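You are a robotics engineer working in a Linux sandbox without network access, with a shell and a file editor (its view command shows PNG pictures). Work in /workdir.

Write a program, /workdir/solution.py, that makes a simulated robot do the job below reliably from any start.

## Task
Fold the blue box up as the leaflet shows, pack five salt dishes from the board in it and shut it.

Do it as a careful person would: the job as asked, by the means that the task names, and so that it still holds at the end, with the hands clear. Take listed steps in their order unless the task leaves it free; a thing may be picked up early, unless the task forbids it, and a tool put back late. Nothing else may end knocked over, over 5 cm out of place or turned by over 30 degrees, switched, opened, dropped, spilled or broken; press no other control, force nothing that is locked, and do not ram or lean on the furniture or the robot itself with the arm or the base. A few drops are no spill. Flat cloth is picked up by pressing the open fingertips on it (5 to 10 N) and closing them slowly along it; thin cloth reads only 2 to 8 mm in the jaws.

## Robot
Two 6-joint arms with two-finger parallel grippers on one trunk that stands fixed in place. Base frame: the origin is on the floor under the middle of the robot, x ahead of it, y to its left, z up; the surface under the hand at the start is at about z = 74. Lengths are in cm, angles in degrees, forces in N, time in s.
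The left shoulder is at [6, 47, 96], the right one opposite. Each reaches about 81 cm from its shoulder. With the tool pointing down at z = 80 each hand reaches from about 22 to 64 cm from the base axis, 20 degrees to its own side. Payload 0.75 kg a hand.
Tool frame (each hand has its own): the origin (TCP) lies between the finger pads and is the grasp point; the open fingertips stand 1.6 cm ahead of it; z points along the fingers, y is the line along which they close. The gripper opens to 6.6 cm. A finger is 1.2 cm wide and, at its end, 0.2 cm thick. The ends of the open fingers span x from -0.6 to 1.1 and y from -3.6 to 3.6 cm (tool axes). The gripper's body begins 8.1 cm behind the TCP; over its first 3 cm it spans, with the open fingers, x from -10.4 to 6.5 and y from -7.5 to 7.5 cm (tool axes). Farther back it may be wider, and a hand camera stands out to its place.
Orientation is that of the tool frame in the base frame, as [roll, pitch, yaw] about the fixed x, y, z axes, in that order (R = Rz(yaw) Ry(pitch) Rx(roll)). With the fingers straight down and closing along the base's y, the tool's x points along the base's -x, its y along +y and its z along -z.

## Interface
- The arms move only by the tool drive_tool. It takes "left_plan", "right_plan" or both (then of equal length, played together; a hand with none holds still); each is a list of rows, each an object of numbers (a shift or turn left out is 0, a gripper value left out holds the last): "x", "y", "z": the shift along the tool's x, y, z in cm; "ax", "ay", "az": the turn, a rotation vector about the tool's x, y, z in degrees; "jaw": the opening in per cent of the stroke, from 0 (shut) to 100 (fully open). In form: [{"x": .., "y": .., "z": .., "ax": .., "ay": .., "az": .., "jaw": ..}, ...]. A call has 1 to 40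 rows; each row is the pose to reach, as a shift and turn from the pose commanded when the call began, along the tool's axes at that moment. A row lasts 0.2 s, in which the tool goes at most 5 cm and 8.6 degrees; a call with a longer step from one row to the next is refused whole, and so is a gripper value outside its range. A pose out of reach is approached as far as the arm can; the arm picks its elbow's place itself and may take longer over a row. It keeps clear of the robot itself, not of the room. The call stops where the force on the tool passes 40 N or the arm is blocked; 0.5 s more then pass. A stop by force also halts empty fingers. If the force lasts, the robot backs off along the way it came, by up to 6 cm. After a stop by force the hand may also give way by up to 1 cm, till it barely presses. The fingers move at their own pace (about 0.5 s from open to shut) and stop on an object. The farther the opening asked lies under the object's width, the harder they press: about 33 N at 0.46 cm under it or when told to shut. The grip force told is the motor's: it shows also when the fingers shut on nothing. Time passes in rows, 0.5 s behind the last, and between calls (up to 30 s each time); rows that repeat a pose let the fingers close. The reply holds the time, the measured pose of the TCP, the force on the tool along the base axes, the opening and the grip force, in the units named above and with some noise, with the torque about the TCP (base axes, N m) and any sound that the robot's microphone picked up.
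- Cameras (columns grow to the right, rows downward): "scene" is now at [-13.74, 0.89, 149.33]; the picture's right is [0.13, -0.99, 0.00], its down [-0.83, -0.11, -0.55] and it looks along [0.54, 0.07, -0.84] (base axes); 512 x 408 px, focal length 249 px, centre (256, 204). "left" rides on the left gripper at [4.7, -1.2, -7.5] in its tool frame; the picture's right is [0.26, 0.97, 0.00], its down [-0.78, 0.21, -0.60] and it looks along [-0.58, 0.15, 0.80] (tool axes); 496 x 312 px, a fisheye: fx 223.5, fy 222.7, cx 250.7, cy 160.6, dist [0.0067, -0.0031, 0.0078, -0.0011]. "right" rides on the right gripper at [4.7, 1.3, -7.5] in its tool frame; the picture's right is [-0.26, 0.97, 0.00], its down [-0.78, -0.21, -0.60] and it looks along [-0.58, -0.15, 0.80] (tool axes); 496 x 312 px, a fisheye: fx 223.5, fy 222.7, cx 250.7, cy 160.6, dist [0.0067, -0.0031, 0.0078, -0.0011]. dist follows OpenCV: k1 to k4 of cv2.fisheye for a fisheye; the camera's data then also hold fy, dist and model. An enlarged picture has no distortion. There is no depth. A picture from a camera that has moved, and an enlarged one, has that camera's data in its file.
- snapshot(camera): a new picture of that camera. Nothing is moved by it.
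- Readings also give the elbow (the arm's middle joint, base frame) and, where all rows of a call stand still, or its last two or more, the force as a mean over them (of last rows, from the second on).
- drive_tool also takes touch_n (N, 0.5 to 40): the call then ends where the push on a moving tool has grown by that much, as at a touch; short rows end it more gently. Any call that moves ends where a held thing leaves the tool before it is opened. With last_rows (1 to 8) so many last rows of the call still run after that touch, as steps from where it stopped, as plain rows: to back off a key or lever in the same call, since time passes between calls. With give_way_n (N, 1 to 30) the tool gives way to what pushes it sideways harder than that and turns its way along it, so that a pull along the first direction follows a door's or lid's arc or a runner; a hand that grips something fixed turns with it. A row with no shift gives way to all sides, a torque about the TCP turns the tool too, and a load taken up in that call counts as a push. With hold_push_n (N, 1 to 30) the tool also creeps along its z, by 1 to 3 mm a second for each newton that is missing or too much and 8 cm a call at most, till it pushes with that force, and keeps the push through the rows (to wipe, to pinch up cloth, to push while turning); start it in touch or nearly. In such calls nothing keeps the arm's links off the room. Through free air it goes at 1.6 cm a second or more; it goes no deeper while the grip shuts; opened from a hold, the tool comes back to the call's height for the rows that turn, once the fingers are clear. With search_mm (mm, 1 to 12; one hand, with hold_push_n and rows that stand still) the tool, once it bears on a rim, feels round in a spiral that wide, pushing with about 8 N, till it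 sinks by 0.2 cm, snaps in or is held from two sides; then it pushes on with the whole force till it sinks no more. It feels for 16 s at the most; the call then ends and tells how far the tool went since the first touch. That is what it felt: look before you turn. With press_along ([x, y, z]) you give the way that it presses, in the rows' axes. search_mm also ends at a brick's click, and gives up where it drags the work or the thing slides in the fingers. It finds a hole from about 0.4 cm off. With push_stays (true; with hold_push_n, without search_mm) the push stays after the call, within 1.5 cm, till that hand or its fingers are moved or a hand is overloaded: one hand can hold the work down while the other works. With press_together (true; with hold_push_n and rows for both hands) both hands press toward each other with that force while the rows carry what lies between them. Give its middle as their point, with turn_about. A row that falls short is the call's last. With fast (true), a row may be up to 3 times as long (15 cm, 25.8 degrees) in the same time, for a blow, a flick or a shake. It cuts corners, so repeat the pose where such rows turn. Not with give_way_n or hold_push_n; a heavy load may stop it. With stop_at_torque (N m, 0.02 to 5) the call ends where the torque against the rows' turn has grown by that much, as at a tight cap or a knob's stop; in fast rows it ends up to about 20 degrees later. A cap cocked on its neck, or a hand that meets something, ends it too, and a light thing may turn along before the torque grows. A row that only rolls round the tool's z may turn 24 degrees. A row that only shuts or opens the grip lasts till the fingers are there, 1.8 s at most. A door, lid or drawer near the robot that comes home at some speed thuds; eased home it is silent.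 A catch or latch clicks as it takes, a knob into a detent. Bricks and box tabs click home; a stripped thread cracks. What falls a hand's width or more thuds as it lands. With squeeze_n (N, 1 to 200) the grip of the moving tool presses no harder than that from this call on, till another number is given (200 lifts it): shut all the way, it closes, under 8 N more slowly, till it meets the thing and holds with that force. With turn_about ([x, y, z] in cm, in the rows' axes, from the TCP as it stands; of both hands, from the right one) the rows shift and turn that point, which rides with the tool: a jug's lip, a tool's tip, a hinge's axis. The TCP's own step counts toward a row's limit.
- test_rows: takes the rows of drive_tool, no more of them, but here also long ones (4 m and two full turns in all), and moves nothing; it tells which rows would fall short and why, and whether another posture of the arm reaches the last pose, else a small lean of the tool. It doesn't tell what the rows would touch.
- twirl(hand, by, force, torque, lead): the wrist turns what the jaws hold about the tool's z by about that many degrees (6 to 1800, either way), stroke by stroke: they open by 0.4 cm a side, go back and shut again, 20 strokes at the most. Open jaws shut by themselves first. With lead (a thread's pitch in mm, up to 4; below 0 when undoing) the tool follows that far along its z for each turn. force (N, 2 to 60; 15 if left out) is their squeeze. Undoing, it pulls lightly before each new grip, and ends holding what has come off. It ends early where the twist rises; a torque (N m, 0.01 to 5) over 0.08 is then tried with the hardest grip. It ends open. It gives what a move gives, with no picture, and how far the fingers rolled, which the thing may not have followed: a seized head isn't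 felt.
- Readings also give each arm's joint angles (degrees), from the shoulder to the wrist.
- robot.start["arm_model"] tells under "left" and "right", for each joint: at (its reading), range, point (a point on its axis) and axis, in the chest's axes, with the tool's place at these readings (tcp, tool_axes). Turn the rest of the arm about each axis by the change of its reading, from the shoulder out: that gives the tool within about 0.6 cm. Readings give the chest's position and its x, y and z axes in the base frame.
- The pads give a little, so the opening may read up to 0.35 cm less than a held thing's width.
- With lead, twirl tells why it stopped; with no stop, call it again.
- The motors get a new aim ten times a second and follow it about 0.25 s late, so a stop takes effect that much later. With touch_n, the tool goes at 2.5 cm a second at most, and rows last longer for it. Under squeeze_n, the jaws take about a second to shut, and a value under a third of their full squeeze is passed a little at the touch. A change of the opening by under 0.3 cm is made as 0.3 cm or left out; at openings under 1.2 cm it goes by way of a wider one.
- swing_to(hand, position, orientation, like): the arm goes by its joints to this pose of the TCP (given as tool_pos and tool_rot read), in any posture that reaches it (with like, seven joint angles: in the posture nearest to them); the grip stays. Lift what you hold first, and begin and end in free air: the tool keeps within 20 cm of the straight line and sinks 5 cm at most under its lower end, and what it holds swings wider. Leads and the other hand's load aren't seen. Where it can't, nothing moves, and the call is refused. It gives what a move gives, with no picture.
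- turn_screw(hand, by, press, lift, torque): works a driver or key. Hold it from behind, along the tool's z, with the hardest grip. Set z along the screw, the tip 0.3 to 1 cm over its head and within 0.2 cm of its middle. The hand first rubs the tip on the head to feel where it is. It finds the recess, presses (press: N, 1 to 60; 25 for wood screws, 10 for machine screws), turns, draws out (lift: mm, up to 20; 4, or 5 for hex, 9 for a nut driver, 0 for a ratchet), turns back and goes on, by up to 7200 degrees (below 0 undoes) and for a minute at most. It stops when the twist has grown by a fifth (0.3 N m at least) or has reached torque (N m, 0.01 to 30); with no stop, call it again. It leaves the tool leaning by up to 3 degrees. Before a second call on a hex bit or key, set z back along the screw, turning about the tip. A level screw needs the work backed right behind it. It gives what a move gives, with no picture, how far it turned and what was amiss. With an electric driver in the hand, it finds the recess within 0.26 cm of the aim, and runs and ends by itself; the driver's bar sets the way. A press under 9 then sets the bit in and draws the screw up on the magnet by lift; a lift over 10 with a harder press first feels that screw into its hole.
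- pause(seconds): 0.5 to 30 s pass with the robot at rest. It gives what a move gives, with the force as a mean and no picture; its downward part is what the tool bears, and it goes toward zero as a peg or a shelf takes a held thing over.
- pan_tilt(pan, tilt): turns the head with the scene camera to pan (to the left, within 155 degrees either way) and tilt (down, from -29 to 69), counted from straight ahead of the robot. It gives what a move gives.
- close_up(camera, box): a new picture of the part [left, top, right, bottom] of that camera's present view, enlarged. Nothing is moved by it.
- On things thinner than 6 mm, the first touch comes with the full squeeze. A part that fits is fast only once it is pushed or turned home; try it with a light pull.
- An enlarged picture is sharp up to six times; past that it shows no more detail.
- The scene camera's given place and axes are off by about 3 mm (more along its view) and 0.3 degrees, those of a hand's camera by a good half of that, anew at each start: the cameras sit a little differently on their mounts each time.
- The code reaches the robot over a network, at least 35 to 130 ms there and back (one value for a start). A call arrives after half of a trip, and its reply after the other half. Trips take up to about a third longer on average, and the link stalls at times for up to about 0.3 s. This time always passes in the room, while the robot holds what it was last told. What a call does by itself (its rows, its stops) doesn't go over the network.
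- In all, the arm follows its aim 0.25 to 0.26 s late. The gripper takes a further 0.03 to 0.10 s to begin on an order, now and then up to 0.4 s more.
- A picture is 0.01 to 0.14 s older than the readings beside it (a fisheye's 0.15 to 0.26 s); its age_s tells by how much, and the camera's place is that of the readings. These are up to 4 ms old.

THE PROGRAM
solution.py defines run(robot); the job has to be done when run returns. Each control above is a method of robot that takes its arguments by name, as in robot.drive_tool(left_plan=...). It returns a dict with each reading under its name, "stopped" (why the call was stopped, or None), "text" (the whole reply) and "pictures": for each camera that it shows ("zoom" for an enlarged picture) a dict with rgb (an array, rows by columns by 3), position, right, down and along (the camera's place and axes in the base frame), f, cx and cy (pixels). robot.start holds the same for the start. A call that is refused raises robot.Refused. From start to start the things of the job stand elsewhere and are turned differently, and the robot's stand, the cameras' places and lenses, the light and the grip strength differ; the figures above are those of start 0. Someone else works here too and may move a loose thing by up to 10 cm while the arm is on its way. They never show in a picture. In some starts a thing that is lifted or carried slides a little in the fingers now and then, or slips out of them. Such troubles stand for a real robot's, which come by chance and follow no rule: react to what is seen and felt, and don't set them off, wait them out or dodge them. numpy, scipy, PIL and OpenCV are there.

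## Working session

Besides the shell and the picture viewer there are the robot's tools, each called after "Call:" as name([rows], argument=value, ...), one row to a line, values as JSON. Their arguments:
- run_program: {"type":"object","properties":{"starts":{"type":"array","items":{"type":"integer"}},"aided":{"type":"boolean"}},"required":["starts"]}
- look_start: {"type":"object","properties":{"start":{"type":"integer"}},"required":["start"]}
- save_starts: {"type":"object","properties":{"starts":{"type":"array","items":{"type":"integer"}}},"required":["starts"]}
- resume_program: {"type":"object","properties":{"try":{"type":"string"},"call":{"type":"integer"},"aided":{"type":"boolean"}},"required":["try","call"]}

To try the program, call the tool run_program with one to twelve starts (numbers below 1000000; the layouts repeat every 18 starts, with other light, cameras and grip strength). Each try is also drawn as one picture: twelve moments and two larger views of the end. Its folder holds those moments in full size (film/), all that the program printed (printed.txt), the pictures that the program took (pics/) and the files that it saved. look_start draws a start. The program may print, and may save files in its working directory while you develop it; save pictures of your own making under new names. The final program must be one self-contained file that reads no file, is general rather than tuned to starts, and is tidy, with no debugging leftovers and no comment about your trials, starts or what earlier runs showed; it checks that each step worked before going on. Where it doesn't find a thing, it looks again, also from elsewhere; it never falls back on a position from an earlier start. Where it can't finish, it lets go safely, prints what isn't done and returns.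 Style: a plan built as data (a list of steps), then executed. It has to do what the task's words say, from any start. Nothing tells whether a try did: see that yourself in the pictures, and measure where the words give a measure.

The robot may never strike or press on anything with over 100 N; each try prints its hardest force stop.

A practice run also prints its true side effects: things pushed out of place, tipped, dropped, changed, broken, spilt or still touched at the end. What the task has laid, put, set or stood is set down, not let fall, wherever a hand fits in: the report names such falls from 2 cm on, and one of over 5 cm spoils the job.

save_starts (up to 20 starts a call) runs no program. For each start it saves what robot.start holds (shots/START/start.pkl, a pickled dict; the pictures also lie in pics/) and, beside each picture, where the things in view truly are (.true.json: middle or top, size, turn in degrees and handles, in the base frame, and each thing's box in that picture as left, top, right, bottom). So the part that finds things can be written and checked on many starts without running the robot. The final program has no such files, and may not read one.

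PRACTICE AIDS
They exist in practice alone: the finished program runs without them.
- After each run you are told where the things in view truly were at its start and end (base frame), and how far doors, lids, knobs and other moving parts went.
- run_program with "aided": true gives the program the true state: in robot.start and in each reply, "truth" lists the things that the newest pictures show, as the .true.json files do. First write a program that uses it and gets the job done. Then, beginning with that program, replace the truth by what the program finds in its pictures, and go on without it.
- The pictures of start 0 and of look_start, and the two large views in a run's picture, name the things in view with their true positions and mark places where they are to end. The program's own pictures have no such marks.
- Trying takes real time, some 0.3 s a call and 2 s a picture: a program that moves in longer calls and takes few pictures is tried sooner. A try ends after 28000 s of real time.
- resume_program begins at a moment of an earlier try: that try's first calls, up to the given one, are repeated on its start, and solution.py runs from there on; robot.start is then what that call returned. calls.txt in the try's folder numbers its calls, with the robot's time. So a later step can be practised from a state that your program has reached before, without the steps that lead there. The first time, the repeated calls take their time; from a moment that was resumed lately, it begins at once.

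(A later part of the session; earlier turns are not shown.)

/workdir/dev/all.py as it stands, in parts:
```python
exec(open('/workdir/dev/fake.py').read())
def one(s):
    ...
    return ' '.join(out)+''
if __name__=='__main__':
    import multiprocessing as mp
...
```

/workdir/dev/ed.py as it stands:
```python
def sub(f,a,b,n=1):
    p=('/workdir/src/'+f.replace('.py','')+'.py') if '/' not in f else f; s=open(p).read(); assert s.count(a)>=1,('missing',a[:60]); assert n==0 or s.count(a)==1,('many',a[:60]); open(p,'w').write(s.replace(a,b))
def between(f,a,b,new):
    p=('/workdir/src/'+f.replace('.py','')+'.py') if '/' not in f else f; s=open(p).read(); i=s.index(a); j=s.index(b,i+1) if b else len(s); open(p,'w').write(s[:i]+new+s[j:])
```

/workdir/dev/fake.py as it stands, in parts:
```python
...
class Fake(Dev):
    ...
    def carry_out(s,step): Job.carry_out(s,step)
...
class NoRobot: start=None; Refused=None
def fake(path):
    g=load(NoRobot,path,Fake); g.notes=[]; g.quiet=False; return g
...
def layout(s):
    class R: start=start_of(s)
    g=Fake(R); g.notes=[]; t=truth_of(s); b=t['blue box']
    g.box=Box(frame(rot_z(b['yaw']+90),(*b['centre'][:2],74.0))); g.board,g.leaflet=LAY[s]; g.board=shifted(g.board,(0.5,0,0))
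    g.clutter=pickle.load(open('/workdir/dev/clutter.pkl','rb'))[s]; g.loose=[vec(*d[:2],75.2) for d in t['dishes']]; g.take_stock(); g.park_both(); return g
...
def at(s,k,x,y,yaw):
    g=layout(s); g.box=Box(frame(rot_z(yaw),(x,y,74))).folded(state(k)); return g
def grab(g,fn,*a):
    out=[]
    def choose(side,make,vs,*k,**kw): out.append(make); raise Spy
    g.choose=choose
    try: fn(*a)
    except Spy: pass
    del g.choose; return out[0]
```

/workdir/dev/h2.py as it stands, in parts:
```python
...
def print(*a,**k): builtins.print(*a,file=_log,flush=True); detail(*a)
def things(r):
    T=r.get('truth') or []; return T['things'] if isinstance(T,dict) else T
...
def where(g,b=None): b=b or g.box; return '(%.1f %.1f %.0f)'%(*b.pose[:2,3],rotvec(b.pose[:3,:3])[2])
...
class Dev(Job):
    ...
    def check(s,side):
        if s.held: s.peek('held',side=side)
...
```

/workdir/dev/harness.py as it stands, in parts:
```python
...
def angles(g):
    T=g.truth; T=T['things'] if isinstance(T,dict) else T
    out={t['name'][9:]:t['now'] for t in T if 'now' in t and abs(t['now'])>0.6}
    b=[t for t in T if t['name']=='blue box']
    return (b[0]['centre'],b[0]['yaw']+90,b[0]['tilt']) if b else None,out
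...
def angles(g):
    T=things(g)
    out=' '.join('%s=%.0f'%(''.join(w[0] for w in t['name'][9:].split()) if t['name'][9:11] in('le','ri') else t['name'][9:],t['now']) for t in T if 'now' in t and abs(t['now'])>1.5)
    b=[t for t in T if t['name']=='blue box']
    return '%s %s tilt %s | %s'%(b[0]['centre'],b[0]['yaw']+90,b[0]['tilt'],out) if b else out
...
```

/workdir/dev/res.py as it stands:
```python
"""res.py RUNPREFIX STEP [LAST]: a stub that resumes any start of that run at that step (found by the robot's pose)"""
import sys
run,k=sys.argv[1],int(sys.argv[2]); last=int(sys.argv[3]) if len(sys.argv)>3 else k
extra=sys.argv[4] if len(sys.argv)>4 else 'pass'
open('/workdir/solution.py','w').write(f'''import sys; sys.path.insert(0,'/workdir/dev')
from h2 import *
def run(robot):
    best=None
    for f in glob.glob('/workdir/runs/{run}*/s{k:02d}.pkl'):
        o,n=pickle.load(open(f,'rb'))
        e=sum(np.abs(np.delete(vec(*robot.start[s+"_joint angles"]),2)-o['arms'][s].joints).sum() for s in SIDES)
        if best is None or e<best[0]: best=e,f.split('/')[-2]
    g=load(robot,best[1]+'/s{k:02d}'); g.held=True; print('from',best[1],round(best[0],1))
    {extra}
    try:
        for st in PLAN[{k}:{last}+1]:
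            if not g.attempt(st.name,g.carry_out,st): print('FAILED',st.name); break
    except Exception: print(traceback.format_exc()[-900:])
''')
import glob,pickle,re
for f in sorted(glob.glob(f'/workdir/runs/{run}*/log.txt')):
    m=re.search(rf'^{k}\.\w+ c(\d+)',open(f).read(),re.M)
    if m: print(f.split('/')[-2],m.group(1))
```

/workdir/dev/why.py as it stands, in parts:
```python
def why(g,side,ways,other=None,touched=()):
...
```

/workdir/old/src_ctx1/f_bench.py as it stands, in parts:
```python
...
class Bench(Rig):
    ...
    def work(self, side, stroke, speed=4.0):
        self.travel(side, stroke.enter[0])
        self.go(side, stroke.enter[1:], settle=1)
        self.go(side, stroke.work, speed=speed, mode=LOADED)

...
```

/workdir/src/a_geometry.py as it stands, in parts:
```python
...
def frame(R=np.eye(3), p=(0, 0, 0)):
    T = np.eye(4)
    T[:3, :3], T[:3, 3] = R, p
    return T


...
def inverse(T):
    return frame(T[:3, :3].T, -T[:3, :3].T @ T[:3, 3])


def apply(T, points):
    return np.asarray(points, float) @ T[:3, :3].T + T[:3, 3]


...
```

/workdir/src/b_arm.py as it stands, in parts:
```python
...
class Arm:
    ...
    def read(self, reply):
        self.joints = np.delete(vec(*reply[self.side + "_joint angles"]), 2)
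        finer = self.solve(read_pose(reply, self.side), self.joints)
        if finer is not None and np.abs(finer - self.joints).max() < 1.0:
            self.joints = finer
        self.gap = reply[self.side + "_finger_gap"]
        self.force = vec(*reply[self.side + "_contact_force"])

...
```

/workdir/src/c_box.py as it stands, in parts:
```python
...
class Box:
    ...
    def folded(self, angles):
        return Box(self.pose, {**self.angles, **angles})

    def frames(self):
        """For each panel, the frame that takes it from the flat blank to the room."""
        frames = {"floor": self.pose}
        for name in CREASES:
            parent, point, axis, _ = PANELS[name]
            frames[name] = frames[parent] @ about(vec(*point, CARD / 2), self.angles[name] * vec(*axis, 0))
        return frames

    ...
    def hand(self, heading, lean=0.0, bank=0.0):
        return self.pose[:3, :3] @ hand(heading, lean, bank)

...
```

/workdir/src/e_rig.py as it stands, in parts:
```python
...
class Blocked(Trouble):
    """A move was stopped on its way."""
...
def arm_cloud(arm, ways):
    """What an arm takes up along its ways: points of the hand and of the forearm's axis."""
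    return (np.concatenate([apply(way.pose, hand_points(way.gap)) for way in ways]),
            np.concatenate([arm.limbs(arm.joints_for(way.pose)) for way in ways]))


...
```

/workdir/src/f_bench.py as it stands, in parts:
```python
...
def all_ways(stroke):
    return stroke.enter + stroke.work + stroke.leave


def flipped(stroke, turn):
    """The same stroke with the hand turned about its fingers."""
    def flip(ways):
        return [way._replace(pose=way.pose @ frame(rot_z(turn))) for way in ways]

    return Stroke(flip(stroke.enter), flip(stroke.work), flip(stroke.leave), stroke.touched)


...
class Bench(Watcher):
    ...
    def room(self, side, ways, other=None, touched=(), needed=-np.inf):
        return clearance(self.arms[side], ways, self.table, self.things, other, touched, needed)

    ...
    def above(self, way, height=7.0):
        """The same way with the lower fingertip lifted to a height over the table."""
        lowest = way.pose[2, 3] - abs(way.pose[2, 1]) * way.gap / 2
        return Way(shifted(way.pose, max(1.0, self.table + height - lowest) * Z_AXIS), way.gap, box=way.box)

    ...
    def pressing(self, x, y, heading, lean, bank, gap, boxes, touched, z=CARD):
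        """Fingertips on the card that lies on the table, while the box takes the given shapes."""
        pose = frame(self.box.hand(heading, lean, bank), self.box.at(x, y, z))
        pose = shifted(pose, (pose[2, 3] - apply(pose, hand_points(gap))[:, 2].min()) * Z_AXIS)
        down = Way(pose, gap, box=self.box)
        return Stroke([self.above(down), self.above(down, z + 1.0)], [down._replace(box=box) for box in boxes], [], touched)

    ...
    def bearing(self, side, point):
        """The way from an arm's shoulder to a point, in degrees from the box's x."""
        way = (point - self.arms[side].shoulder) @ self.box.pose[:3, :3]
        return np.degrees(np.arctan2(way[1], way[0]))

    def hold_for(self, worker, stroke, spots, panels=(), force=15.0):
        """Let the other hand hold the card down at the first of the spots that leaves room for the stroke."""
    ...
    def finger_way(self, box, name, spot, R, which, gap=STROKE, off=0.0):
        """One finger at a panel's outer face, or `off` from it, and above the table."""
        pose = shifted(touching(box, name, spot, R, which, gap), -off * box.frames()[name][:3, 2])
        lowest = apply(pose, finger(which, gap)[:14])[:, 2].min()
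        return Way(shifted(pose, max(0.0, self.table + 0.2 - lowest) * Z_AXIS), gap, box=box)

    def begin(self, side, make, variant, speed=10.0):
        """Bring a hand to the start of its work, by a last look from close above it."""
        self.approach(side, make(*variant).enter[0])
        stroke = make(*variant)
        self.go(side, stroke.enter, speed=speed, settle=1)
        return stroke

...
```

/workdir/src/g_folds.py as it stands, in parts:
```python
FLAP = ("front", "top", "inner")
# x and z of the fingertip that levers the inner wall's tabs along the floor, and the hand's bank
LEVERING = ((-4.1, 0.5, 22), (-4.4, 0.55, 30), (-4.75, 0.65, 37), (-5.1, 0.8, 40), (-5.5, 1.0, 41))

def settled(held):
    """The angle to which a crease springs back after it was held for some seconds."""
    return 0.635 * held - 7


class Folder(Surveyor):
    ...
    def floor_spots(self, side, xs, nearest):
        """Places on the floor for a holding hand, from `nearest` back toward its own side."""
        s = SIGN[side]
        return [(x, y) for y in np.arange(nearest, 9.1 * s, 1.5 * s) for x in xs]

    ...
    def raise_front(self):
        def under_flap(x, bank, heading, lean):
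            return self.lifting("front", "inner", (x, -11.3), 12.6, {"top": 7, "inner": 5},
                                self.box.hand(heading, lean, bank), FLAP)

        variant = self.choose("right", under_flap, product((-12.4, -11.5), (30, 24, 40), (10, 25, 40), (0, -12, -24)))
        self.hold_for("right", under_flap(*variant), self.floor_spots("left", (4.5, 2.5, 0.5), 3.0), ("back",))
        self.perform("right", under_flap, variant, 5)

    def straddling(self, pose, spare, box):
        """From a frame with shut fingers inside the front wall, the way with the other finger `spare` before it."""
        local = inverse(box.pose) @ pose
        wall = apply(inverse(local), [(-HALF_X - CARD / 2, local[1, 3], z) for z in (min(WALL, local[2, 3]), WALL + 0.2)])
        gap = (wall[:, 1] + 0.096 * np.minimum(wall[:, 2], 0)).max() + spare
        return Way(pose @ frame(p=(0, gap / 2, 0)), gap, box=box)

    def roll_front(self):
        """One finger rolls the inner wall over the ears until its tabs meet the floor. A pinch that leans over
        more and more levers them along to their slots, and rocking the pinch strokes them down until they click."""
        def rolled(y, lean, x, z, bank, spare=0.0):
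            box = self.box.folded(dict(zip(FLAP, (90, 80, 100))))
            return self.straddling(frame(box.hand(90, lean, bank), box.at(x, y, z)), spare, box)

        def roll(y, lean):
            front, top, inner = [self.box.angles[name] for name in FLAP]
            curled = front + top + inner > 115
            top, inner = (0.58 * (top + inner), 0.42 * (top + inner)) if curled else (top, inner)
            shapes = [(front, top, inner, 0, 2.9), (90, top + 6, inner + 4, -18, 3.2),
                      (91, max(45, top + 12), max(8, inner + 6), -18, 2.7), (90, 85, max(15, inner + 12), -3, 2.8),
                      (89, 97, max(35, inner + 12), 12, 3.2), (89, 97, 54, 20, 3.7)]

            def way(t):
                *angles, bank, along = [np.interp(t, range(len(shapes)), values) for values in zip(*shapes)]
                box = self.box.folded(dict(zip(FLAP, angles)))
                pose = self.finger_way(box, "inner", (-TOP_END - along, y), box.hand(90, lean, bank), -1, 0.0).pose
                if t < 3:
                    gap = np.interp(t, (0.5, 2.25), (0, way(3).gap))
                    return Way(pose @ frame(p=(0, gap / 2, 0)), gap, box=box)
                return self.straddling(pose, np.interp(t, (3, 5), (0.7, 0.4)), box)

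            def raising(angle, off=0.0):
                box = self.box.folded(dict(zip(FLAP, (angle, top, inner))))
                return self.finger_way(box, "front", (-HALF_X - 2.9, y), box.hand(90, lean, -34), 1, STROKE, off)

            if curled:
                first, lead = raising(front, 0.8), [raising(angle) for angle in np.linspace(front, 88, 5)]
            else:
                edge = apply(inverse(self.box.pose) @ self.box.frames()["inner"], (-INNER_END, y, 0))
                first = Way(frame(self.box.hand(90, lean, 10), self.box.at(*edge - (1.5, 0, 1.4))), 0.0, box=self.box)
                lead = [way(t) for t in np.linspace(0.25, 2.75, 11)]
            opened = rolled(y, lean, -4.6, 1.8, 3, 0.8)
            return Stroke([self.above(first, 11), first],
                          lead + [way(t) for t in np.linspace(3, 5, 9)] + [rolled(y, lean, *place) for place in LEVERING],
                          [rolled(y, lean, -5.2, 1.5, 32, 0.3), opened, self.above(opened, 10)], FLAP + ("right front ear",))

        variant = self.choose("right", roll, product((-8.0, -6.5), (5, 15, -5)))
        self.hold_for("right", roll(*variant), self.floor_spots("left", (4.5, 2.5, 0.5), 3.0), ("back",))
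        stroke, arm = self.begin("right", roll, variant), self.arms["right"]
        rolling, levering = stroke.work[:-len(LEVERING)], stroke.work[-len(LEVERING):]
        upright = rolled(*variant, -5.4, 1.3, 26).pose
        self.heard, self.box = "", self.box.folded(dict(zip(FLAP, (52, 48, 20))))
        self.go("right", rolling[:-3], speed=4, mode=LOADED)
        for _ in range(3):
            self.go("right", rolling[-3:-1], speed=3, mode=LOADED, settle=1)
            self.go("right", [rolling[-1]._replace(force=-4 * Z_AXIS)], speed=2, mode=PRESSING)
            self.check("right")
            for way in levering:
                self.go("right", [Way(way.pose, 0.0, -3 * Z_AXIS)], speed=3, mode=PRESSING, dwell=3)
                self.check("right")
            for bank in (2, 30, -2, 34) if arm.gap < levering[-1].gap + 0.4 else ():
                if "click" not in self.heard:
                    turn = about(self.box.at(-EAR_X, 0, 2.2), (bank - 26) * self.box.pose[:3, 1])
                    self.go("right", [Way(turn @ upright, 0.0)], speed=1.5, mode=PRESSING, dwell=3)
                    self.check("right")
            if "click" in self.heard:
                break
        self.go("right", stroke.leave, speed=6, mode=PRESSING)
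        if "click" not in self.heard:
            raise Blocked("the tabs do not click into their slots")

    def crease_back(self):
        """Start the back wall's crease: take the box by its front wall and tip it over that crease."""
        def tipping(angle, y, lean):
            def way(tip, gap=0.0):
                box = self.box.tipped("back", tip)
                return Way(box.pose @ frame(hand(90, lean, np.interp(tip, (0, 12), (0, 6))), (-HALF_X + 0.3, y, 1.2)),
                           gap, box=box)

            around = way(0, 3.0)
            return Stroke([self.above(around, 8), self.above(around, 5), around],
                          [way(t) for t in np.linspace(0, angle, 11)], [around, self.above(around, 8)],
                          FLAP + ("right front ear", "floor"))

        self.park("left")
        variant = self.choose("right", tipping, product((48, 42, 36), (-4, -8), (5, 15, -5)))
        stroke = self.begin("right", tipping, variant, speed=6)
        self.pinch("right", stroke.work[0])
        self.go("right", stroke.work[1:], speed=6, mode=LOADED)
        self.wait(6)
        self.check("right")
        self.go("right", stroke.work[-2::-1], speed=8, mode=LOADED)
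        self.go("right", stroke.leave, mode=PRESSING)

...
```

View /workdir/v/a.png

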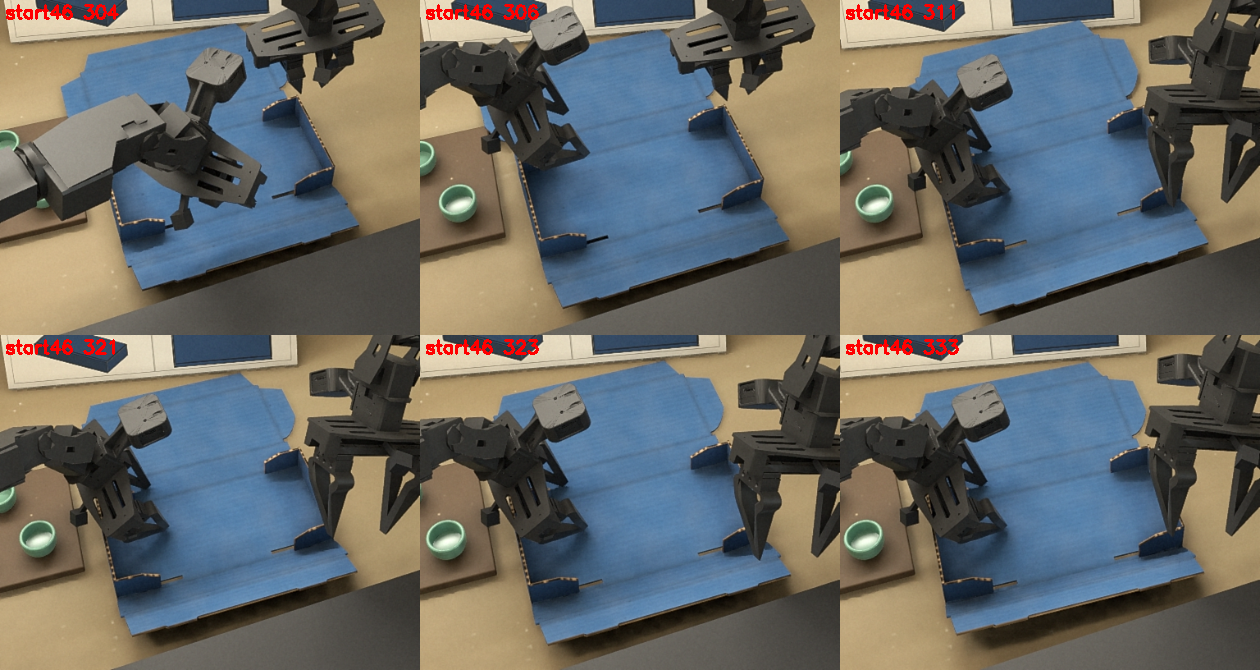

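```bash
cd /workdir; cat > /tmp/e.py <<'EOF'
exec(open('/workdir/dev/ed.py').read())
between('g_folds','    def roll_front(self):','    def crease_back(self):','''    def roll_front(self):
        """One finger rolls the inner wall over the ears until its tabs meet the floor. A pinch that leans over
        more and more levers them along to their slots, and rocking the pinch strokes them down until they click."""
        def roll(turn, y, lean):
            front, top, inner = [self.box.angles[name] for name in FLAP]
            curled = front + top + inner > 115
            top, inner = (0.58 * (top + inner), 0.42 * (top + inner)) if curled else (top, inner)
            shapes = [(front, top, inner, 0, 2.9), (90, top + 6, inner + 4, -18, 3.2),
                      (91, max(45, top + 12), max(8, inner + 6), -18, 2.7), (90, 85, max(15, inner + 12), -3, 2.8),
                      (89, 97, max(35, inner + 12), 12, 3.2), (89, 97, 54, 20, 3.7)]

            def way(t):
                *angles, bank, along = [np.interp(t, range(len(shapes)), values) for values in zip(*shapes)]
                box = self.box.folded(dict(zip(FLAP, angles)))
                pose = self.finger_way(box, "inner", (-TOP_END - along, y), box.hand(90, lean, bank), -1, 0.0).pose
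                if t < 3:
                    gap = np.interp(t, (0.5, 2.25), (0, way(3).gap))
                    return Way(pose @ frame(p=(0, gap / 2, 0)), gap, box=box)
                return self.straddling(pose, np.interp(t, (3, 5), (0.7, 0.4)), box)

            def raising(angle, off=0.0):
                box = self.box.folded(dict(zip(FLAP, (angle, top, inner))))
                return self.finger_way(box, "front", (-HALF_X - 2.9, y), box.hand(90, lean, -34), 1, STROKE, off)

            def rolled(x, z, bank, spare=0.0):
                box = self.box.folded(dict(zip(FLAP, (90, 80, 100))))
                return self.straddling(frame(box.hand(90, lean, bank), box.at(x, y, z)), spare, box)

            if curled:
                first, lead = raising(front, 0.8), [raising(angle) for angle in np.linspace(front, 88, 5)]
            else:
                edge = apply(inverse(self.box.pose) @ self.box.frames()["inner"], (-INNER_END, y, 0))
                first = Way(frame(self.box.hand(90, lean, 10), self.box.at(*edge - (1.5, 0, 1.4))), 0.0, box=self.box)
                lead = [way(t) for t in np.linspace(0.25, 2.75, 11)]
            opened = rolled(-4.6, 1.8, 3, 0.8)
            return flipped(Stroke([self.above(first, 11), first],
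                                  lead + [way(t) for t in np.linspace(3, 5, 9)] + [rolled(*place) for place in LEVERING + ROCKING],
                                  [rolled(-5.2, 1.5, 32, 0.3), opened, self.above(opened, 10)], FLAP + ("right front ear",)), turn)

        variant = self.choose("right", roll, product((180, 0), (-8.0, -6.5), (5, 15, -5)), enough=0.8)
        self.hold_for("right", roll(*variant), self.floor_spots("left", (4.5, 2.5, 0.5), 3.0), ("back",))
        stroke = self.begin("right", roll, variant)
        *rolling, low = stroke.work[:-len(LEVERING + ROCKING)]
        pinches = stroke.work[-len(LEVERING + ROCKING):]
        self.heard, self.box = "", self.box.folded(dict(zip(FLAP, (52, 48, 20))))
        for k in range(0,len(rolling),2):   #DBG
            self.go("right", rolling[k:k+2], speed=4, mode=LOADED); self.check("right")   #DBG
        self.go("right", rolling[-1:], speed=4, mode=LOADED, settle=1)
        self.go("right", [low._replace(force=-4 * Z_AXIS)], speed=2, mode=PRESSING)
        self.check("right")
        for way in pinches[:len(LEVERING)]:
            self.go("right", [Way(way.pose, 0.0, -3 * Z_AXIS)], speed=3, mode=PRESSING, dwell=3)
            self.check("right")
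        for way in pinches[len(LEVERING):] * 3 * (self.arms["right"].gap < way.gap + 0.4):
            if "click" not in self.heard:
                self.go("right", [Way(way.pose, 0.0)], speed=1.5, mode=PRESSING, dwell=3)
                self.check("right")
        self.go("right", stroke.leave, speed=6, mode=PRESSING)
        if "click" not in self.heard:
            raise Blocked("the tabs do not click into their slots")

''')
between('g_folds','# x and z of the fingertip that levers','\n\n\ndef settled','''# x and z of the fingertip on the inner wall and the hand's bank, to lever the tabs along the floor and to stroke them down
LEVERING = ((-4.1, 0.5, 22), (-4.4, 0.55, 30), (-4.75, 0.65, 37), (-5.1, 0.8, 40), (-5.5, 1.0, 41))
ROCKING = ((-5.4, 1.9, 2), (-5.45, 1.1, 32))''')
sub('g_folds','''        def under_flap(x, bank, heading, lean):
''','''        def under_flap(x, heading, bank, lean):
''')
sub('g_folds','''self.choose("right", under_flap, product((-12.4, -11.5), (30, 24, 40), (10, 25, 40), (0, -12, -24)))''',
'''self.choose("right", under_flap, [(x, heading, *tilt) for x, heading, tilt in product(
            (-12.4, -11.5), (10, 25, 40), ((30, 0), (30, -12), (40, -12), (40, -24)))])''')
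EOF
python3 /tmp/e.py; export OMP_NUM_THREADS=1 OPENBLAS_NUM_THREADS=1; cat > /tmp/b.py <<'EOF'
exec(open('/workdir/dev/fake.py').read())
def one(s):
    g=layout(s); out='%d'%s
    for k,step in enumerate(PLAN[:13]):
        g.notes=[]
        try: g.carry_out(step); err=''
        except Trouble as e: err='FAIL'; g.box=g.box.folded(step.expect)
        if k>10: out+=' [%d] %s '%(k,where(g))+' '.join('%s %.1f %s'%(n[1][0],n[2][0],str(np.round(np.hstack(n[2][1]),1).tolist()).replace('.0','').replace(' ','')) for n in g.notes if len(n)==3 and isinstance(n[2],tuple))+err
    return out
if __name__=='__main__':
    import multiprocessing as mp
    with mp.Pool(2) as p:
        for r in p.imap(one,[int(a) for a in sys.argv[1:]] or range(18)): print(r,flush=True)
EOF
python3 /tmp/b.py 0 1 3 4 6 7 9 10 11 13 14 16
```

```text
multiprocessing.pool.RemoteTraceback: 
"""
Traceback (most recent call last):
  File "/tmp/b.py", line 6, in one
    try: g.carry_out(step); err=''
         ~~~~~~~~~~~^^^^^^
  File "<string>", line 24, in carry_out
  File "/workdir/src/i_plan.py", line 91, in carry_out
    getattr(self, step.action[0])(*step.action[1:])
    ~~~~~~~~~~~~~~~~~~~~~~~~~~~~~^^^^^^^^^^^^^^^^^^
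  File "/workdir/src/g_folds.py", line 270, in roll_front
    for way in pinches[len(LEVERING):] * 3 * (self.arms["right"].gap < way.gap + 0.4):
               ~~~~~~~~~~~~~~~~~~~~~~~~~~~~^~~~~~~~~~~~~~~~~~~~~~~~~~~~~~~~~~~~~~~~~~
TypeError: can't multiply sequence by non-int of type 'numpy.bool'
"""

The above exception was the direct cause of the following exception:

Traceback (most recent call last):
  File "/tmp/b.py", line 13, in <module>
    for r in p.imap(one,[int(a) for a in sys.argv[1:]] or range(18)): print(r,flush=True)
             ~~~~~~^^^^^^^^^^^^^^^^^^^^^^^^^^^^^^^^^^^^^^^^^^^^^^^^^
TypeError: can't multiply sequence by non-int of type 'numpy.bool'
```

```bash
cd /workdir; cat > /tmp/e.py <<'EOF'
exec(open('/workdir/dev/ed.py').read())
sub('g_folds','''        for way in pinches[len(LEVERING):] * 3 * (self.arms["right"].gap < way.gap + 0.4):
            if "click" not in self.heard:
''','''        at_slots = self.arms["right"].gap < pinches[len(LEVERING) - 1].gap + 0.4
        for way in pinches[len(LEVERING):] * 3:
            if at_slots and "click" not in self.heard:
''')
EOF
python3 /tmp/e.py; export OMP_NUM_THREADS=1 OPENBLAS_NUM_THREADS=1;python3 /tmp/b.py 0 1 3 4 6 7 9 10 11 13 14 16
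```

```text
0 [11] (35.8 -14.0 8) u 1.5 [-12.4,10,30,-12] h 1.3 [6.6,4.5,4.5,-25,30] [12] (35.8 -14.0 8) r 1.1 [0,-6.5,-5] h 0.6 [6.6,4.5,6,-50,36]
1 [11] (35.8 -15.0 8) u 1.5 [-12.4,10,30,-12] h 1.3 [6.6,4.5,4.5,-25,30] [12] (35.8 -15.0 8) r 1.1 [0,-6.5,-5] h 0.6 [3.5,4.5,6,-50,36]
3 [11] (35.0 -17.0 2) u 1.2 [-12.4,25,40,-12] h 1.2 [6.6,4.5,6,-25,30] [12] (35.0 -17.0 2) r 1.1 [0,-6.5,-5] h 0.6 [6.6,4.5,9,-25,30]
4 [11] (35.0 -17.0 2) u 1.2 [-12.4,25,40,-12] h 1.2 [6.6,4.5,6,-25,30] [12] (35.0 -17.0 2) r 1.1 [0,-6.5,-5] h 0.6 [6.6,4.5,9,-25,30]
6 [11] (35.8 -16.5 8) u 1.5 [-12.4,10,30,-12] h 1.5 [6.6,4.5,6,-25,30] [12] (35.8 -16.5 8) r 1.1 [0,-6.5,-5] h 0.6 [6.6,4.5,7.5,-25,36]
7 [11] (35.0 -17.0 2) u 1.2 [-12.4,25,40,-12] h 1.2 [6.6,4.5,6,-25,30] [12] (35.0 -17.0 2) r 1.1 [0,-6.5,-5] h 0.6 [6.6,4.5,9,-25,30]
9 [11] (34.5 -17.0 2) u 1.1 [-11.5,10,40,-12] h 1.3 [6.6,4.5,6,-25,30] [12] (34.5 -17.0 2) r 1.1 [0,-6.5,-5] h 0.6 [6.6,4.5,9,-25,30]
10 [11] (35.0 -19.5 -2) u 1.0 [-12.4,10,40,-24] h 1.0 [6.6,4.5,6,-25,42] [12] (35.0 -19.5 -2) r 1.1 [0,-6.5,-5] h 0.4 [3.5,4.5,9,-25,30]
11 [11] (35.0 -17.0 2) u 1.2 [-12.4,25,40,-12] h 1.2 [6.6,4.5,6,-25,30] [12] (35.0 -17.0 2) r 1.1 [0,-6.5,-5] h 0.6 [6.6,4.5,9,-25,30]
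13 [11] (34.8 -14.0 8) u 1.3 [-12.4,10,30,-12] h 1.3 [6.6,4.5,4.5,-25,24] [12] (34.8 -14.0 8) r 1.1 [0,-6.5,-5] h 0.6 [6.6,4.5,7.5,-25,36]
14 [11] (35.0 -17.0 2) u 1.2 [-12.4,25,40,-12] h 1.2 [6.6,4.5,6,-25,30] [12] (35.0 -17.0 2) r 1.1 [0,-6.5,-5] h 0.6 [6.6,4.5,9,-25,30]
16 [11] (33.8 -11.0 0) u 1.0 [-11.5,10,40,-24] h 1.4 [6.6,4.5,3,-25,24] [12] (33.8 -11.0 0) r 0.9 [0,-6.5,-5] h 0.7 [6.6,4.5,6,-50,36]
```

```bash
cd /workdir; export OMP_NUM_THREADS=1 OPENBLAS_NUM_THREADS=1; cat > /tmp/c.py <<'EOF'
exec(open('/workdir/dev/fake.py').read())
for s,p in ((0,(35.8,-15,8)),(10,(35,-19.5,-2))):
    g=at(s,12,*p); g.things=g.things[g.things[:,1]>5]; make=grab(g,g.roll_front); print(p)
    for turn in (180,0):
      for y in (-8,-6.5):
        print(turn,y,[round(g.room('right',all_ways(st),None,st.touched),1) for lean in (-25,-15,-5,5,15,25) for st in [make(turn,y,lean)]])
    st=make(180,-6.5,5); why(g,'right',all_ways(st),None,st.touched)
EOF
python3 /tmp/c.py | cut -c1-150 | head -60
```

```text
(35.8, -15, 8)
180 -8 [np.float64(1.3), np.float64(1.1), np.float64(0.7), np.float64(0.2), np.float64(-0.2), np.float64(-0.8)]
180 -6.5 [np.float64(1.3), np.float64(1.3), np.float64(0.9), np.float64(0.3), np.float64(-0.1), np.float64(-0.6)]
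0 -8 [np.float64(1.2), np.float64(1.1), np.float64(0.8), np.float64(0.4), np.float64(-0.0), np.float64(-0.4)]
0 -6.5 [np.float64(1.2), np.float64(1.4), np.float64(1.1), np.float64(0.7), np.float64(0.1), np.float64(-0.3)]
24 [ 33.  42.  94.  19.  77. 104.] {'body': 0.6}
25 [ 33.  43.  92.  20.  81. 103.] {'body': 0.3}
26 [ 33.  44.  92.  20.  82. 103.] {'body': 0.4}
(35, -19.5, -2)
180 -8 [np.float64(0.1), np.float64(-0.0), np.float64(0.2), np.float64(0.2), np.float64(-0.9), np.float64(-0.8)]
180 -6.5 [np.float64(0.2), np.float64(-0.1), np.float64(-0.1), np.float64(0.3), np.float64(-0.6), np.float64(-1.1)]
0 -8 [np.float64(1.1), np.float64(1.1), np.float64(0.8), np.float64(0.4), np.float64(-0.7), np.float64(-0.8)]
0 -6.5 [np.float64(1.2), np.float64(1.4), np.float64(1.1), np.float64(0.7), np.float64(-0.4), np.float64(-1.2)]
9 [ 49.   6. 141. -32.  21. 171.] {'ease': 0.5}
24 [ 28.  36. 107.  23.  70. 104.] {'body': 0.6}
25 [ 28.  37. 106.  23.  73. 104.] {'body': 0.3}
26 [ 28.  38. 105.  23.  74. 104.] {'body': 0.4}
```

```bash
cd /workdir; cat > /tmp/e.py <<'EOF'
exec(open('/workdir/dev/ed.py').read())
sub('g_folds','''                pose = self.finger_way(box, "inner", (-TOP_END - along, y), box.hand(90, lean, bank), -1, 0.0).pose
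''','''                R = box.hand(np.interp(t, (2.5, 4), (102, 90)), lean, bank)
                pose = self.finger_way(box, "inner", (-TOP_END - along, y), R, -1, 0.0).pose
''')
sub('g_folds','box.hand(90, lean, -34), 1, STROKE, off)','box.hand(102, lean, -34), 1, STROKE, off)')
sub('g_folds','product((180, 0), (-8.0, -6.5), (5, 15, -5)), enough=0.8)','product((180, 0), (-7.0,), (-12, -5, -20, 5)), enough=0.8)')
EOF
python3 /tmp/e.py; export OMP_NUM_THREADS=1 OPENBLAS_NUM_THREADS=1;python3 /tmp/b.py 0 3 6 9 10 13 16 | sed 's/\[11\].*\[12\]//'; cat > /tmp/c.py <<'EOF'
exec(open('/workdir/dev/fake.py').read())
for s,p in ((0,(35.8,-15,8)),(0,(35,-17,2)),(10,(35,-19.5,-2)),(0,(33.8,-11,0))):
    g=at(s,12,*p); g.things=g.things[g.things[:,1]>5]; g.box=g.box.folded(dict(front=52,top=56,inner=41)); make=grab(g,g.roll_front); print(p)
    for turn in (180,0):
        print(turn,[float(round(g.room('right',all_ways(st),None,st.touched),1)) for lean in (-20,-12,-5,5) for st in [make(turn,-7,lean)]])
    st=make(0,-7,-5); why(g,'right',all_ways(st),None,st.touched)
EOF
python3 /tmp/c.py | cut -c1-150 | head -60
```

```text
0  (35.8 -14.0 8) r 1.0 [180,-7,-12] h 0.9 [6.6,4.5,9,-25,24]
3  (35.0 -17.0 2) r 1.0 [180,-7,-12] h 0.7 [6.6,4.5,9,-25,24]
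6  (35.8 -16.5 8) r 1.0 [180,-7,-12] h 0.8 [6.6,4.5,9,-25,24]
9  (34.5 -17.0 2) r 1.0 [180,-7,-12] h 0.7 [6.6,4.5,9,-25,24]
10  (35.0 -19.5 -2) r 1.0 [180,-7,-12] h 0.4 [3.5,4.5,9,-25,30]
13  (34.8 -14.0 8) r 1.0 [180,-7,-12] h 0.9 [6.6,4.5,9,-25,24]
16  (33.8 -11.0 0) r 0.9 [180,-7,-12] h 1.1 [3.5,4.5,6,-50,36]
(35.8, -15, 8)
180 [-1.1, -0.8, -0.5, 0.0]
0 [-1.5, -1.2, -0.9, -0.5]
1 [ 61.  16. 141. -94.  25.  38.] {'plate': -0.9}
2 [ 60.  16. 140. -92.  24.  34.] {'plate': -0.3}
3 [ 59.  15. 140. -90.  24.  32.] {'plate': 0.1}
4 [ 58.  15. 139. -89.  24.  30.] {'plate': 0.4}
5 [ 58.  15. 138. -88.  23.  29.] {'plate': 0.9}
(35, -17, 2)
180 [-2.5, -2.5, -2.9, -2.1]
0 [-2.8, -2.1, -1.7, -1.4]
1 [ 64.  16. 143. -87.  28.  40.] {'plate': -1.7}
2 [ 63.  15. 142. -86.  28.  37.] {'plate': -1.0}
3 [ 62.  14. 142. -85.  28.  35.] {'plate': -0.7}
4 [ 61.  14. 141. -84.  27.  34.] {'plate': -0.5}
5 [ 60.  14. 141. -84.  27.  32.] {'plate': -0.3}
6 [ 59.  14. 140. -83.  27.  31.] {'plate': -0.1}
(35, -19.5, -2)
180 [-2.8, -2.4, -1.8, -1.5]
0 [-3.0, -2.1, -2.0, -1.8]
1 [ 64.  14. 146. -87.  30.  44.] {'plate': -2.0}
2 [ 62.  13. 145. -85.  29.  41.] {'plate': -1.3}
3 [ 61.  13. 145. -85.  29.  39.] {'plate': -1.0}
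4 [ 61.  13. 144. -84.  29.  37.] {'plate': -0.6}
5 [ 60.  12. 144. -84.  28.  36.] {'plate': -0.3}
6 [ 59.  12. 143. -84.  28.  35.] {'plate': -0.2}
(33.8, -11, 0)
180 [-3.1, -2.9, -2.5, -2.1]
0 [-3.3, -3.2, -2.6, -2.1]
1 [ 72.  21. 131. -69.  34.  30.] {'plate': -2.6}
2 [ 71.  20. 130. -68.  34.  27.] {'plate': -2.1}
3 [ 70.  20. 130. -68.  34.  26.] {'plate': -1.8}
4 [ 69.  20. 130. -67.  34.  25.] {'plate': -1.6}
5 [ 69.  19. 129. -67.  33.  24.] {'plate': -1.2}
6 [ 68.  20. 129. -67.  33.  23.] {'plate': -0.7}
```

```bash
cd /workdir; export OMP_NUM_THREADS=1 OPENBLAS_NUM_THREADS=1; cat > /tmp/c.py <<'EOF'
exec(open('/workdir/dev/fake.py').read())
for s,p in ((0,(35.8,-15,8)),(0,(35,-17,2)),(10,(35,-19.5,-2)),(0,(33.8,-11,0))):
    g=at(s,12,*p); g.things=g.things[g.things[:,1]>5]; make=grab(g,g.roll_front); print(p)
    g.press=lambda *a:None; g.quiet=False
    for v in ((180,-7,-12),(0,-7,-12),(0,-7,-5)):
      st=make(*v)
      for name,part in (('all',st),('roll',st._replace(work=st.work[:-7],leave=[]))):
        g.notes=[]; g.quiet=True; g.hold_for('right',part,g.floor_spots("left", (4.5, 2.5, 0.5), 3.0), ("back",)); n=g.notes[-1]; print('  ',v,name,round(n[2][0],1),np.hstack(n[2][1]))
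EOF
python3 /tmp/c.py | cut -c1-150 | head -60
```

```text
(35.8, -15, 8)
   (180, -7, -12) all 0.9 [  6.6   4.5   9.  -25.   24. ]
   (180, -7, -12) roll 0.9 [  6.6   4.5   9.  -25.   24. ]
   (0, -7, -12) all 0.7 [  6.6   4.5   9.  -25.   24. ]
   (0, -7, -12) roll 0.8 [  3.5   4.5   6.  -50.   36. ]
   (0, -7, -5) all 0.6 [  6.6   4.5   7.5 -25.   36. ]
   (0, -7, -5) roll 0.7 [  6.6   4.5   7.5 -25.   36. ]
(35, -17, 2)
   (180, -7, -12) all 0.7 [  6.6   4.5   9.  -25.   24. ]
   (180, -7, -12) roll 0.5 [  6.6   4.5   9.  -25.   24. ]
   (0, -7, -12) all 0.7 [  6.6   4.5   9.  -25.   24. ]
   (0, -7, -12) roll 0.5 [  6.6   4.5   9.  -25.   24. ]
   (0, -7, -5) all 0.6 [  6.6   4.5   9.  -25.   30. ]
   (0, -7, -5) roll 0.5 [  6.6   4.5   9.  -25.   24. ]
(35, -19.5, -2)
   (180, -7, -12) all 0.4 [  6.6   4.5   9.  -25.   30. ]
   (180, -7, -12) roll 0.2 [  6.6   4.5   9.  -25.   36. ]
   (0, -7, -12) all 0.4 [  6.6   4.5   9.  -25.   30. ]
   (0, -7, -12) roll 0.2 [  6.6   4.5   9.  -25.   36. ]
   (0, -7, -5) all 0.4 [  6.6   4.5   9.  -25.   30. ]
   (0, -7, -5) roll 0.2 [  6.6   4.5   9.  -25.   36. ]
(33.8, -11, 0)
   (180, -7, -12) all 1.1 [  3.5   4.5   6.  -50.   36. ]
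   (180, -7, -12) roll 1.1 [  3.5   4.5   6.  -50.   36. ]
   (0, -7, -12) all 0.6 [  3.5   4.5   7.5 -50.   30. ]
   (0, -7, -12) roll 0.6 [  3.5   4.5   7.5 -50.   30. ]
   (0, -7, -5) all 0.5 [  6.6   4.5   6.  -50.   36. ]
   (0, -7, -5) roll 0.5 [  6.6   4.5   6.  -50.   36. ]
```

```bash
cd /workdir; export OMP_NUM_THREADS=1 OPENBLAS_NUM_THREADS=1; cat > /tmp/c.py <<'EOF'
exec(open('/workdir/dev/fake.py').read())
for s,p in ((0,(35,-17,2)),(10,(35,-19.5,-2))):
    g=at(s,12,*p); g.things=g.things[g.things[:,1]>5]; make=grab(g,g.roll_front); print(p)
    st=make(180,-7,-12); W=all_ways(st)
    for gap,spot,turn,lean in ((6.6,(4.5,6),-25,30),(6.6,(4.5,6),-25,42),(6.6,(4.5,7.5),-25,36),(6.6,(4.5,7.5),-40,36),(6.6,(4.5,7.5),0,36),(6.6,(2.5,9),-10,30),(6.6,(2.5,7.5),-10,36),(6.6,(0.5,9),0,30)):
        h=g.pressing(*spot,g.bearing('left',g.box.at(*spot,0))+turn,lean,0,gap,[g.box],('floor','back'))
        print(spot,turn,lean,'heading %.0f'%(g.bearing('left',g.box.at(*spot,0))+turn),'alone %.1f'%g.room('left',all_ways(h),None,h.touched),' '.join('%d:%.1f'%(k,r) for k,w in enumerate(W) for r in [g.room('left',[x._replace(box=None) for x in all_ways(h)],arm_cloud(g.arms['right'],[w]),h.touched)] if r<0.9 and k%2==0))
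        why(g,'left',all_ways(h),None,h.touched)
EOF
python3 /tmp/c.py | cut -c1-170 | head -70
```

```text
(35, -17, 2)
(4.5, 6) -25 30 heading -87 alone 1.2 18:0.5 20:0.2 22:0.4
(4.5, 6) -25 42 heading -87 alone 1.2 
(4.5, 7.5) -25 36 heading -86 alone 1.1 
(4.5, 7.5) -40 36 heading -101 alone 0.3 
(4.5, 7.5) 0 36 heading -61 alone 0.2 
2 [59. 54. 69.  0. 21.  0.] {'fing': 1.0}
(2.5, 9) -10 30 heading -72 alone -0.5 
1 [ 58.  51.  70.  12.  30. -21.] {'fing': 0.6}
2 [ 58.  53.  70.  13.  29. -21.] {'fing': 0.3}
(2.5, 7.5) -10 36 heading -73 alone -0.5 
1 [ 59.  52.  72.  20.  22. -28.] {'fing': 0.7}
2 [ 59.  53.  72.  20.  21. -29.] {'fing': 0.3}
(0.5, 9) 0 30 heading -64 alone -0.3 
1 [62. 49. 74.  0. 26.  0.] {'fing': 0.8}
2 [62. 51. 74.  0. 25.  0.] {'fing': 0.5}
(35, -19.5, -2)
(4.5, 6) -25 30 heading -84 alone -2.1 0:-2.1 2:-2.1 4:-2.1 6:-2.1 8:-2.1 10:-2.1 12:-2.1 14:-2.1 16:-2.1 18:-2.1 20:-2.1 22:-2.1 24:-2.1 26:-2.1 28:-2.1 30:-2.1
0 [ 57.  68.  26.  16.  61. -34.] {'ease': -0.8}
1 [ 57.  72.  27.  17.  55. -36.] {'ease': -1.6}
2 [ 57.  74.  27.  18.  54. -36.] {'ease': -2.1}
(4.5, 6) -25 42 heading -84 alone 1.0 
(4.5, 7.5) -25 36 heading -83 alone 1.2 
(4.5, 7.5) -40 36 heading -98 alone -0.9 0:-0.9 2:-0.9 4:-0.9 6:-0.9 8:-0.9 10:-0.9 12:-0.9 14:-0.9 16:-0.9 18:-0.9 20:-0.9 22:-0.9 24:-0.9 26:-0.9 28:-0.9 30:-0.9
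0 [ 52.  64.  36.  31.  58. -59.] {'ease': -0.1}
1 [ 52.  69.  36.  33.  54. -63.] {'ease': -0.4}
2 [ 52.  70.  36.  33.  53. -63.] {'ease': -0.9}
(4.5, 7.5) 0 36 heading -58 alone -0.1 
2 [60. 60. 57.  0. 27.  0.] {'body': 0.7, 'fing': 0.7}
(2.5, 9) -10 30 heading -69 alone -0.4 
1 [ 59.  57.  59.  10.  35. -19.] {'fing': 0.7}
2 [ 59.  58.  59.  11.  34. -19.] {'fing': 0.4}
(2.5, 7.5) -10 36 heading -70 alone -0.2 
1 [ 59.  57.  61.  16.  27. -24.] {'fing': 0.9}
2 [ 59.  58.  61.  16.  26. -25.] {'fing': 0.6}
(0.5, 9) 0 30 heading -61 alone -0.5 
1 [63. 54. 64.  0. 31. -0.] {'fing': 0.6}
2 [63. 55. 64.  0. 31.  0.] {'fing': 0.3}
```

```bash
cd /workdir; export OMP_NUM_THREADS=1 OPENBLAS_NUM_THREADS=1; cat > /tmp/c.py <<'EOF'
exec(open('/workdir/dev/fake.py').read())
for s,p in ((0,(35.8,-15,8)),(0,(35,-17,2)),(10,(35,-19.5,-2)),(0,(33.8,-11,0))):
    g=at(s,12,*p); g.things=g.things[g.things[:,1]>5]; make=grab(g,g.roll_front); print(p)
    g.press=lambda *a:None; g.quiet=False
    for v in ((180,-7,-12),(0,-7,-12)):
      st=make(*v)
      for xs in ((5.5,),(6.3,)):
        g.notes=[]; g.quiet=True; g.hold_for('right',st,g.floor_spots("left", xs, 3.0), ("back","lid")); n=g.notes[-1]; print('  ',v,round(n[2][0],1),np.hstack(n[2][1]))
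EOF
python3 /tmp/c.py | cut -c1-150 | head -60
```

```text
(35.8, -15, 8)
   (180, -7, -12) 1.2 [  6.6   5.5   6.  -25.   36. ]
   (180, -7, -12) 1.2 [  6.6   6.3   6.  -25.   36. ]
   (0, -7, -12) 1.0 [  6.6   5.5   9.  -25.   24. ]
   (0, -7, -12) 1.0 [  6.6   6.3   9.  -25.   24. ]
(35, -17, 2)
   (180, -7, -12) 0.9 [  6.6   5.5   9.  -25.   24. ]
   (180, -7, -12) 1.1 [  6.6   6.3   6.  -25.   42. ]
   (0, -7, -12) 0.9 [  3.5   5.5   9.  -25.   24. ]
   (0, -7, -12) 0.8 [  6.6   6.3   9.  -25.   24. ]
(35, -19.5, -2)
   (180, -7, -12) 0.6 [  6.6   5.5   9.  -25.   30. ]
   (180, -7, -12) 0.6 [  6.6   6.3   7.5 -25.   36. ]
   (0, -7, -12) 0.6 [  6.6   5.5   9.  -25.   30. ]
   (0, -7, -12) 0.5 [  3.5   6.3   7.5 -25.   36. ]
(33.8, -11, 0)
   (180, -7, -12) 1.1 [  3.5   5.5   6.  -50.   36. ]
   (180, -7, -12) 1.1 [  6.6   6.3   7.5 -25.   36. ]
   (0, -7, -12) 0.7 [  3.5   5.5   7.5 -50.   30. ]
   (0, -7, -12) 0.9 [  6.6   6.3   9.  -25.   30. ]
```

```bash
cd /workdir; cat > /tmp/e.py <<'EOF'
exec(open('/workdir/dev/ed.py').read())
sub('g_folds','curled = front + top + inner > 115','curled = front + top + inner > 128')
sub('g_folds','''            def raising(angle, off=0.0):
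                box = self.box.folded(dict(zip(FLAP, (angle, top, inner))))
                return self.finger_way(box, "front", (-HALF_X - 2.9, y), box.hand(102, lean, -34), 1, STROKE, off)
''','''            def raising(t, off=0.0):
                box = self.box.folded(dict(zip(FLAP, (front + t * (88 - front), top, inner))))
                return self.finger_way(box, "front", (-HALF_X - 3.1, y), box.hand(102, lean, -8 - 16 * t), 1, STROKE, off)
''')
sub('g_folds','first, lead = raising(front, 0.8), [raising(angle) for angle in np.linspace(front, 88, 5)]','first, lead = raising(0, 0.8), [raising(t) for t in np.linspace(0, 1, 5)]')
sub('g_folds','''                edge = apply(inverse(self.box.pose) @ self.box.frames()["inner"], (-INNER_END, y, 0))
                first = Way(frame(self.box.hand(90, lean, 10), self.box.at(*edge - (1.5, 0, 1.4))), 0.0, box=self.box)
''','''                edge, crease = apply(inverse(self.box.pose) @ self.box.frames()["inner"], [(-INNER_END, y, 0), (-TOP_END, y, 0)])
                before = self.box.at(min(edge[0], crease[0]) - 1.5, y, edge[2] - 1.4)
                first = Way(frame(self.box.hand(90, lean, 10), before), 0.0, box=self.box)
''')
sub('g_folds','''self.hold_for("right", roll(*variant), self.floor_spots("left", (4.5, 2.5, 0.5), 3.0), ("back",))''','''self.hold_for("right", roll(*variant), self.floor_spots("left", (6.3, 4.5), 3.0), ("back", "lid"))''')
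EOF
python3 /tmp/e.py; export OMP_NUM_THREADS=1 OPENBLAS_NUM_THREADS=1; cat > /tmp/c.py <<'EOF'
exec(open('/workdir/dev/fake.py').read())
for s,p in ((0,(35.8,-15,8)),(0,(35,-17,2)),(10,(35,-19.5,-2)),(0,(33.8,-11,0))):
    g=at(s,12,*p); g.things=g.things[g.things[:,1]>5]; g.box=g.box.folded(dict(front=52,top=56,inner=41)); make=grab(g,g.roll_front); print(p)
    for turn in (180,0):
        print(turn,[float(round(g.room('right',all_ways(st),None,st.touched),1)) for lean in (-20,-12,-5,5) for st in [make(turn,-7,lean)]])
EOF
python3 /tmp/c.py | cut -c1-150 | head -60;  python3 /tmp/b.py 0 3 10 16 | sed 's/\[11\].*\[12\]//'; python3 dev/res.py 102 11 12 'g.mag=3.5; g.focus=(-4,-3,4); g.verbose=True' | grep "46\|49\|52"
```

```text
(35.8, -15, 8)
180 [1.2, 1.1, 0.8, -0.1]
0 [1.2, 1.3, 1.0, 0.0]
(35, -17, 2)
180 [-0.6, -1.0, -1.3, -2.0]
0 [0.5, 1.0, 1.0, 0.4]
(35, -19.5, -2)
180 [-1.8, -2.4, -2.8, -0.3]
0 [0.5, 0.9, 1.0, 0.5]
(33.8, -11, 0)
180 [-0.2, -0.9, -1.7, -2.7]
0 [-0.5, -0.0, 0.1, 0.4]
0  (35.8 -14.0 8) r 1.0 [180,-7,-12] h 1.1 [6.6,6.3,6,-25,36]
3  (35.0 -17.0 2) r 1.0 [180,-7,-12] h 1.1 [6.6,6.3,6,-25,42]
10  (35.0 -19.5 -2) r 1.0 [180,-7,-12] h 0.6 [6.6,6.3,7.5,-25,36]
16  (33.8 -11.0 0) r 0.9 [180,-7,-12] h 1.1 [6.6,6.3,7.5,-25,36]
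102_start46 304
102_start49 267
102_start52 285
```

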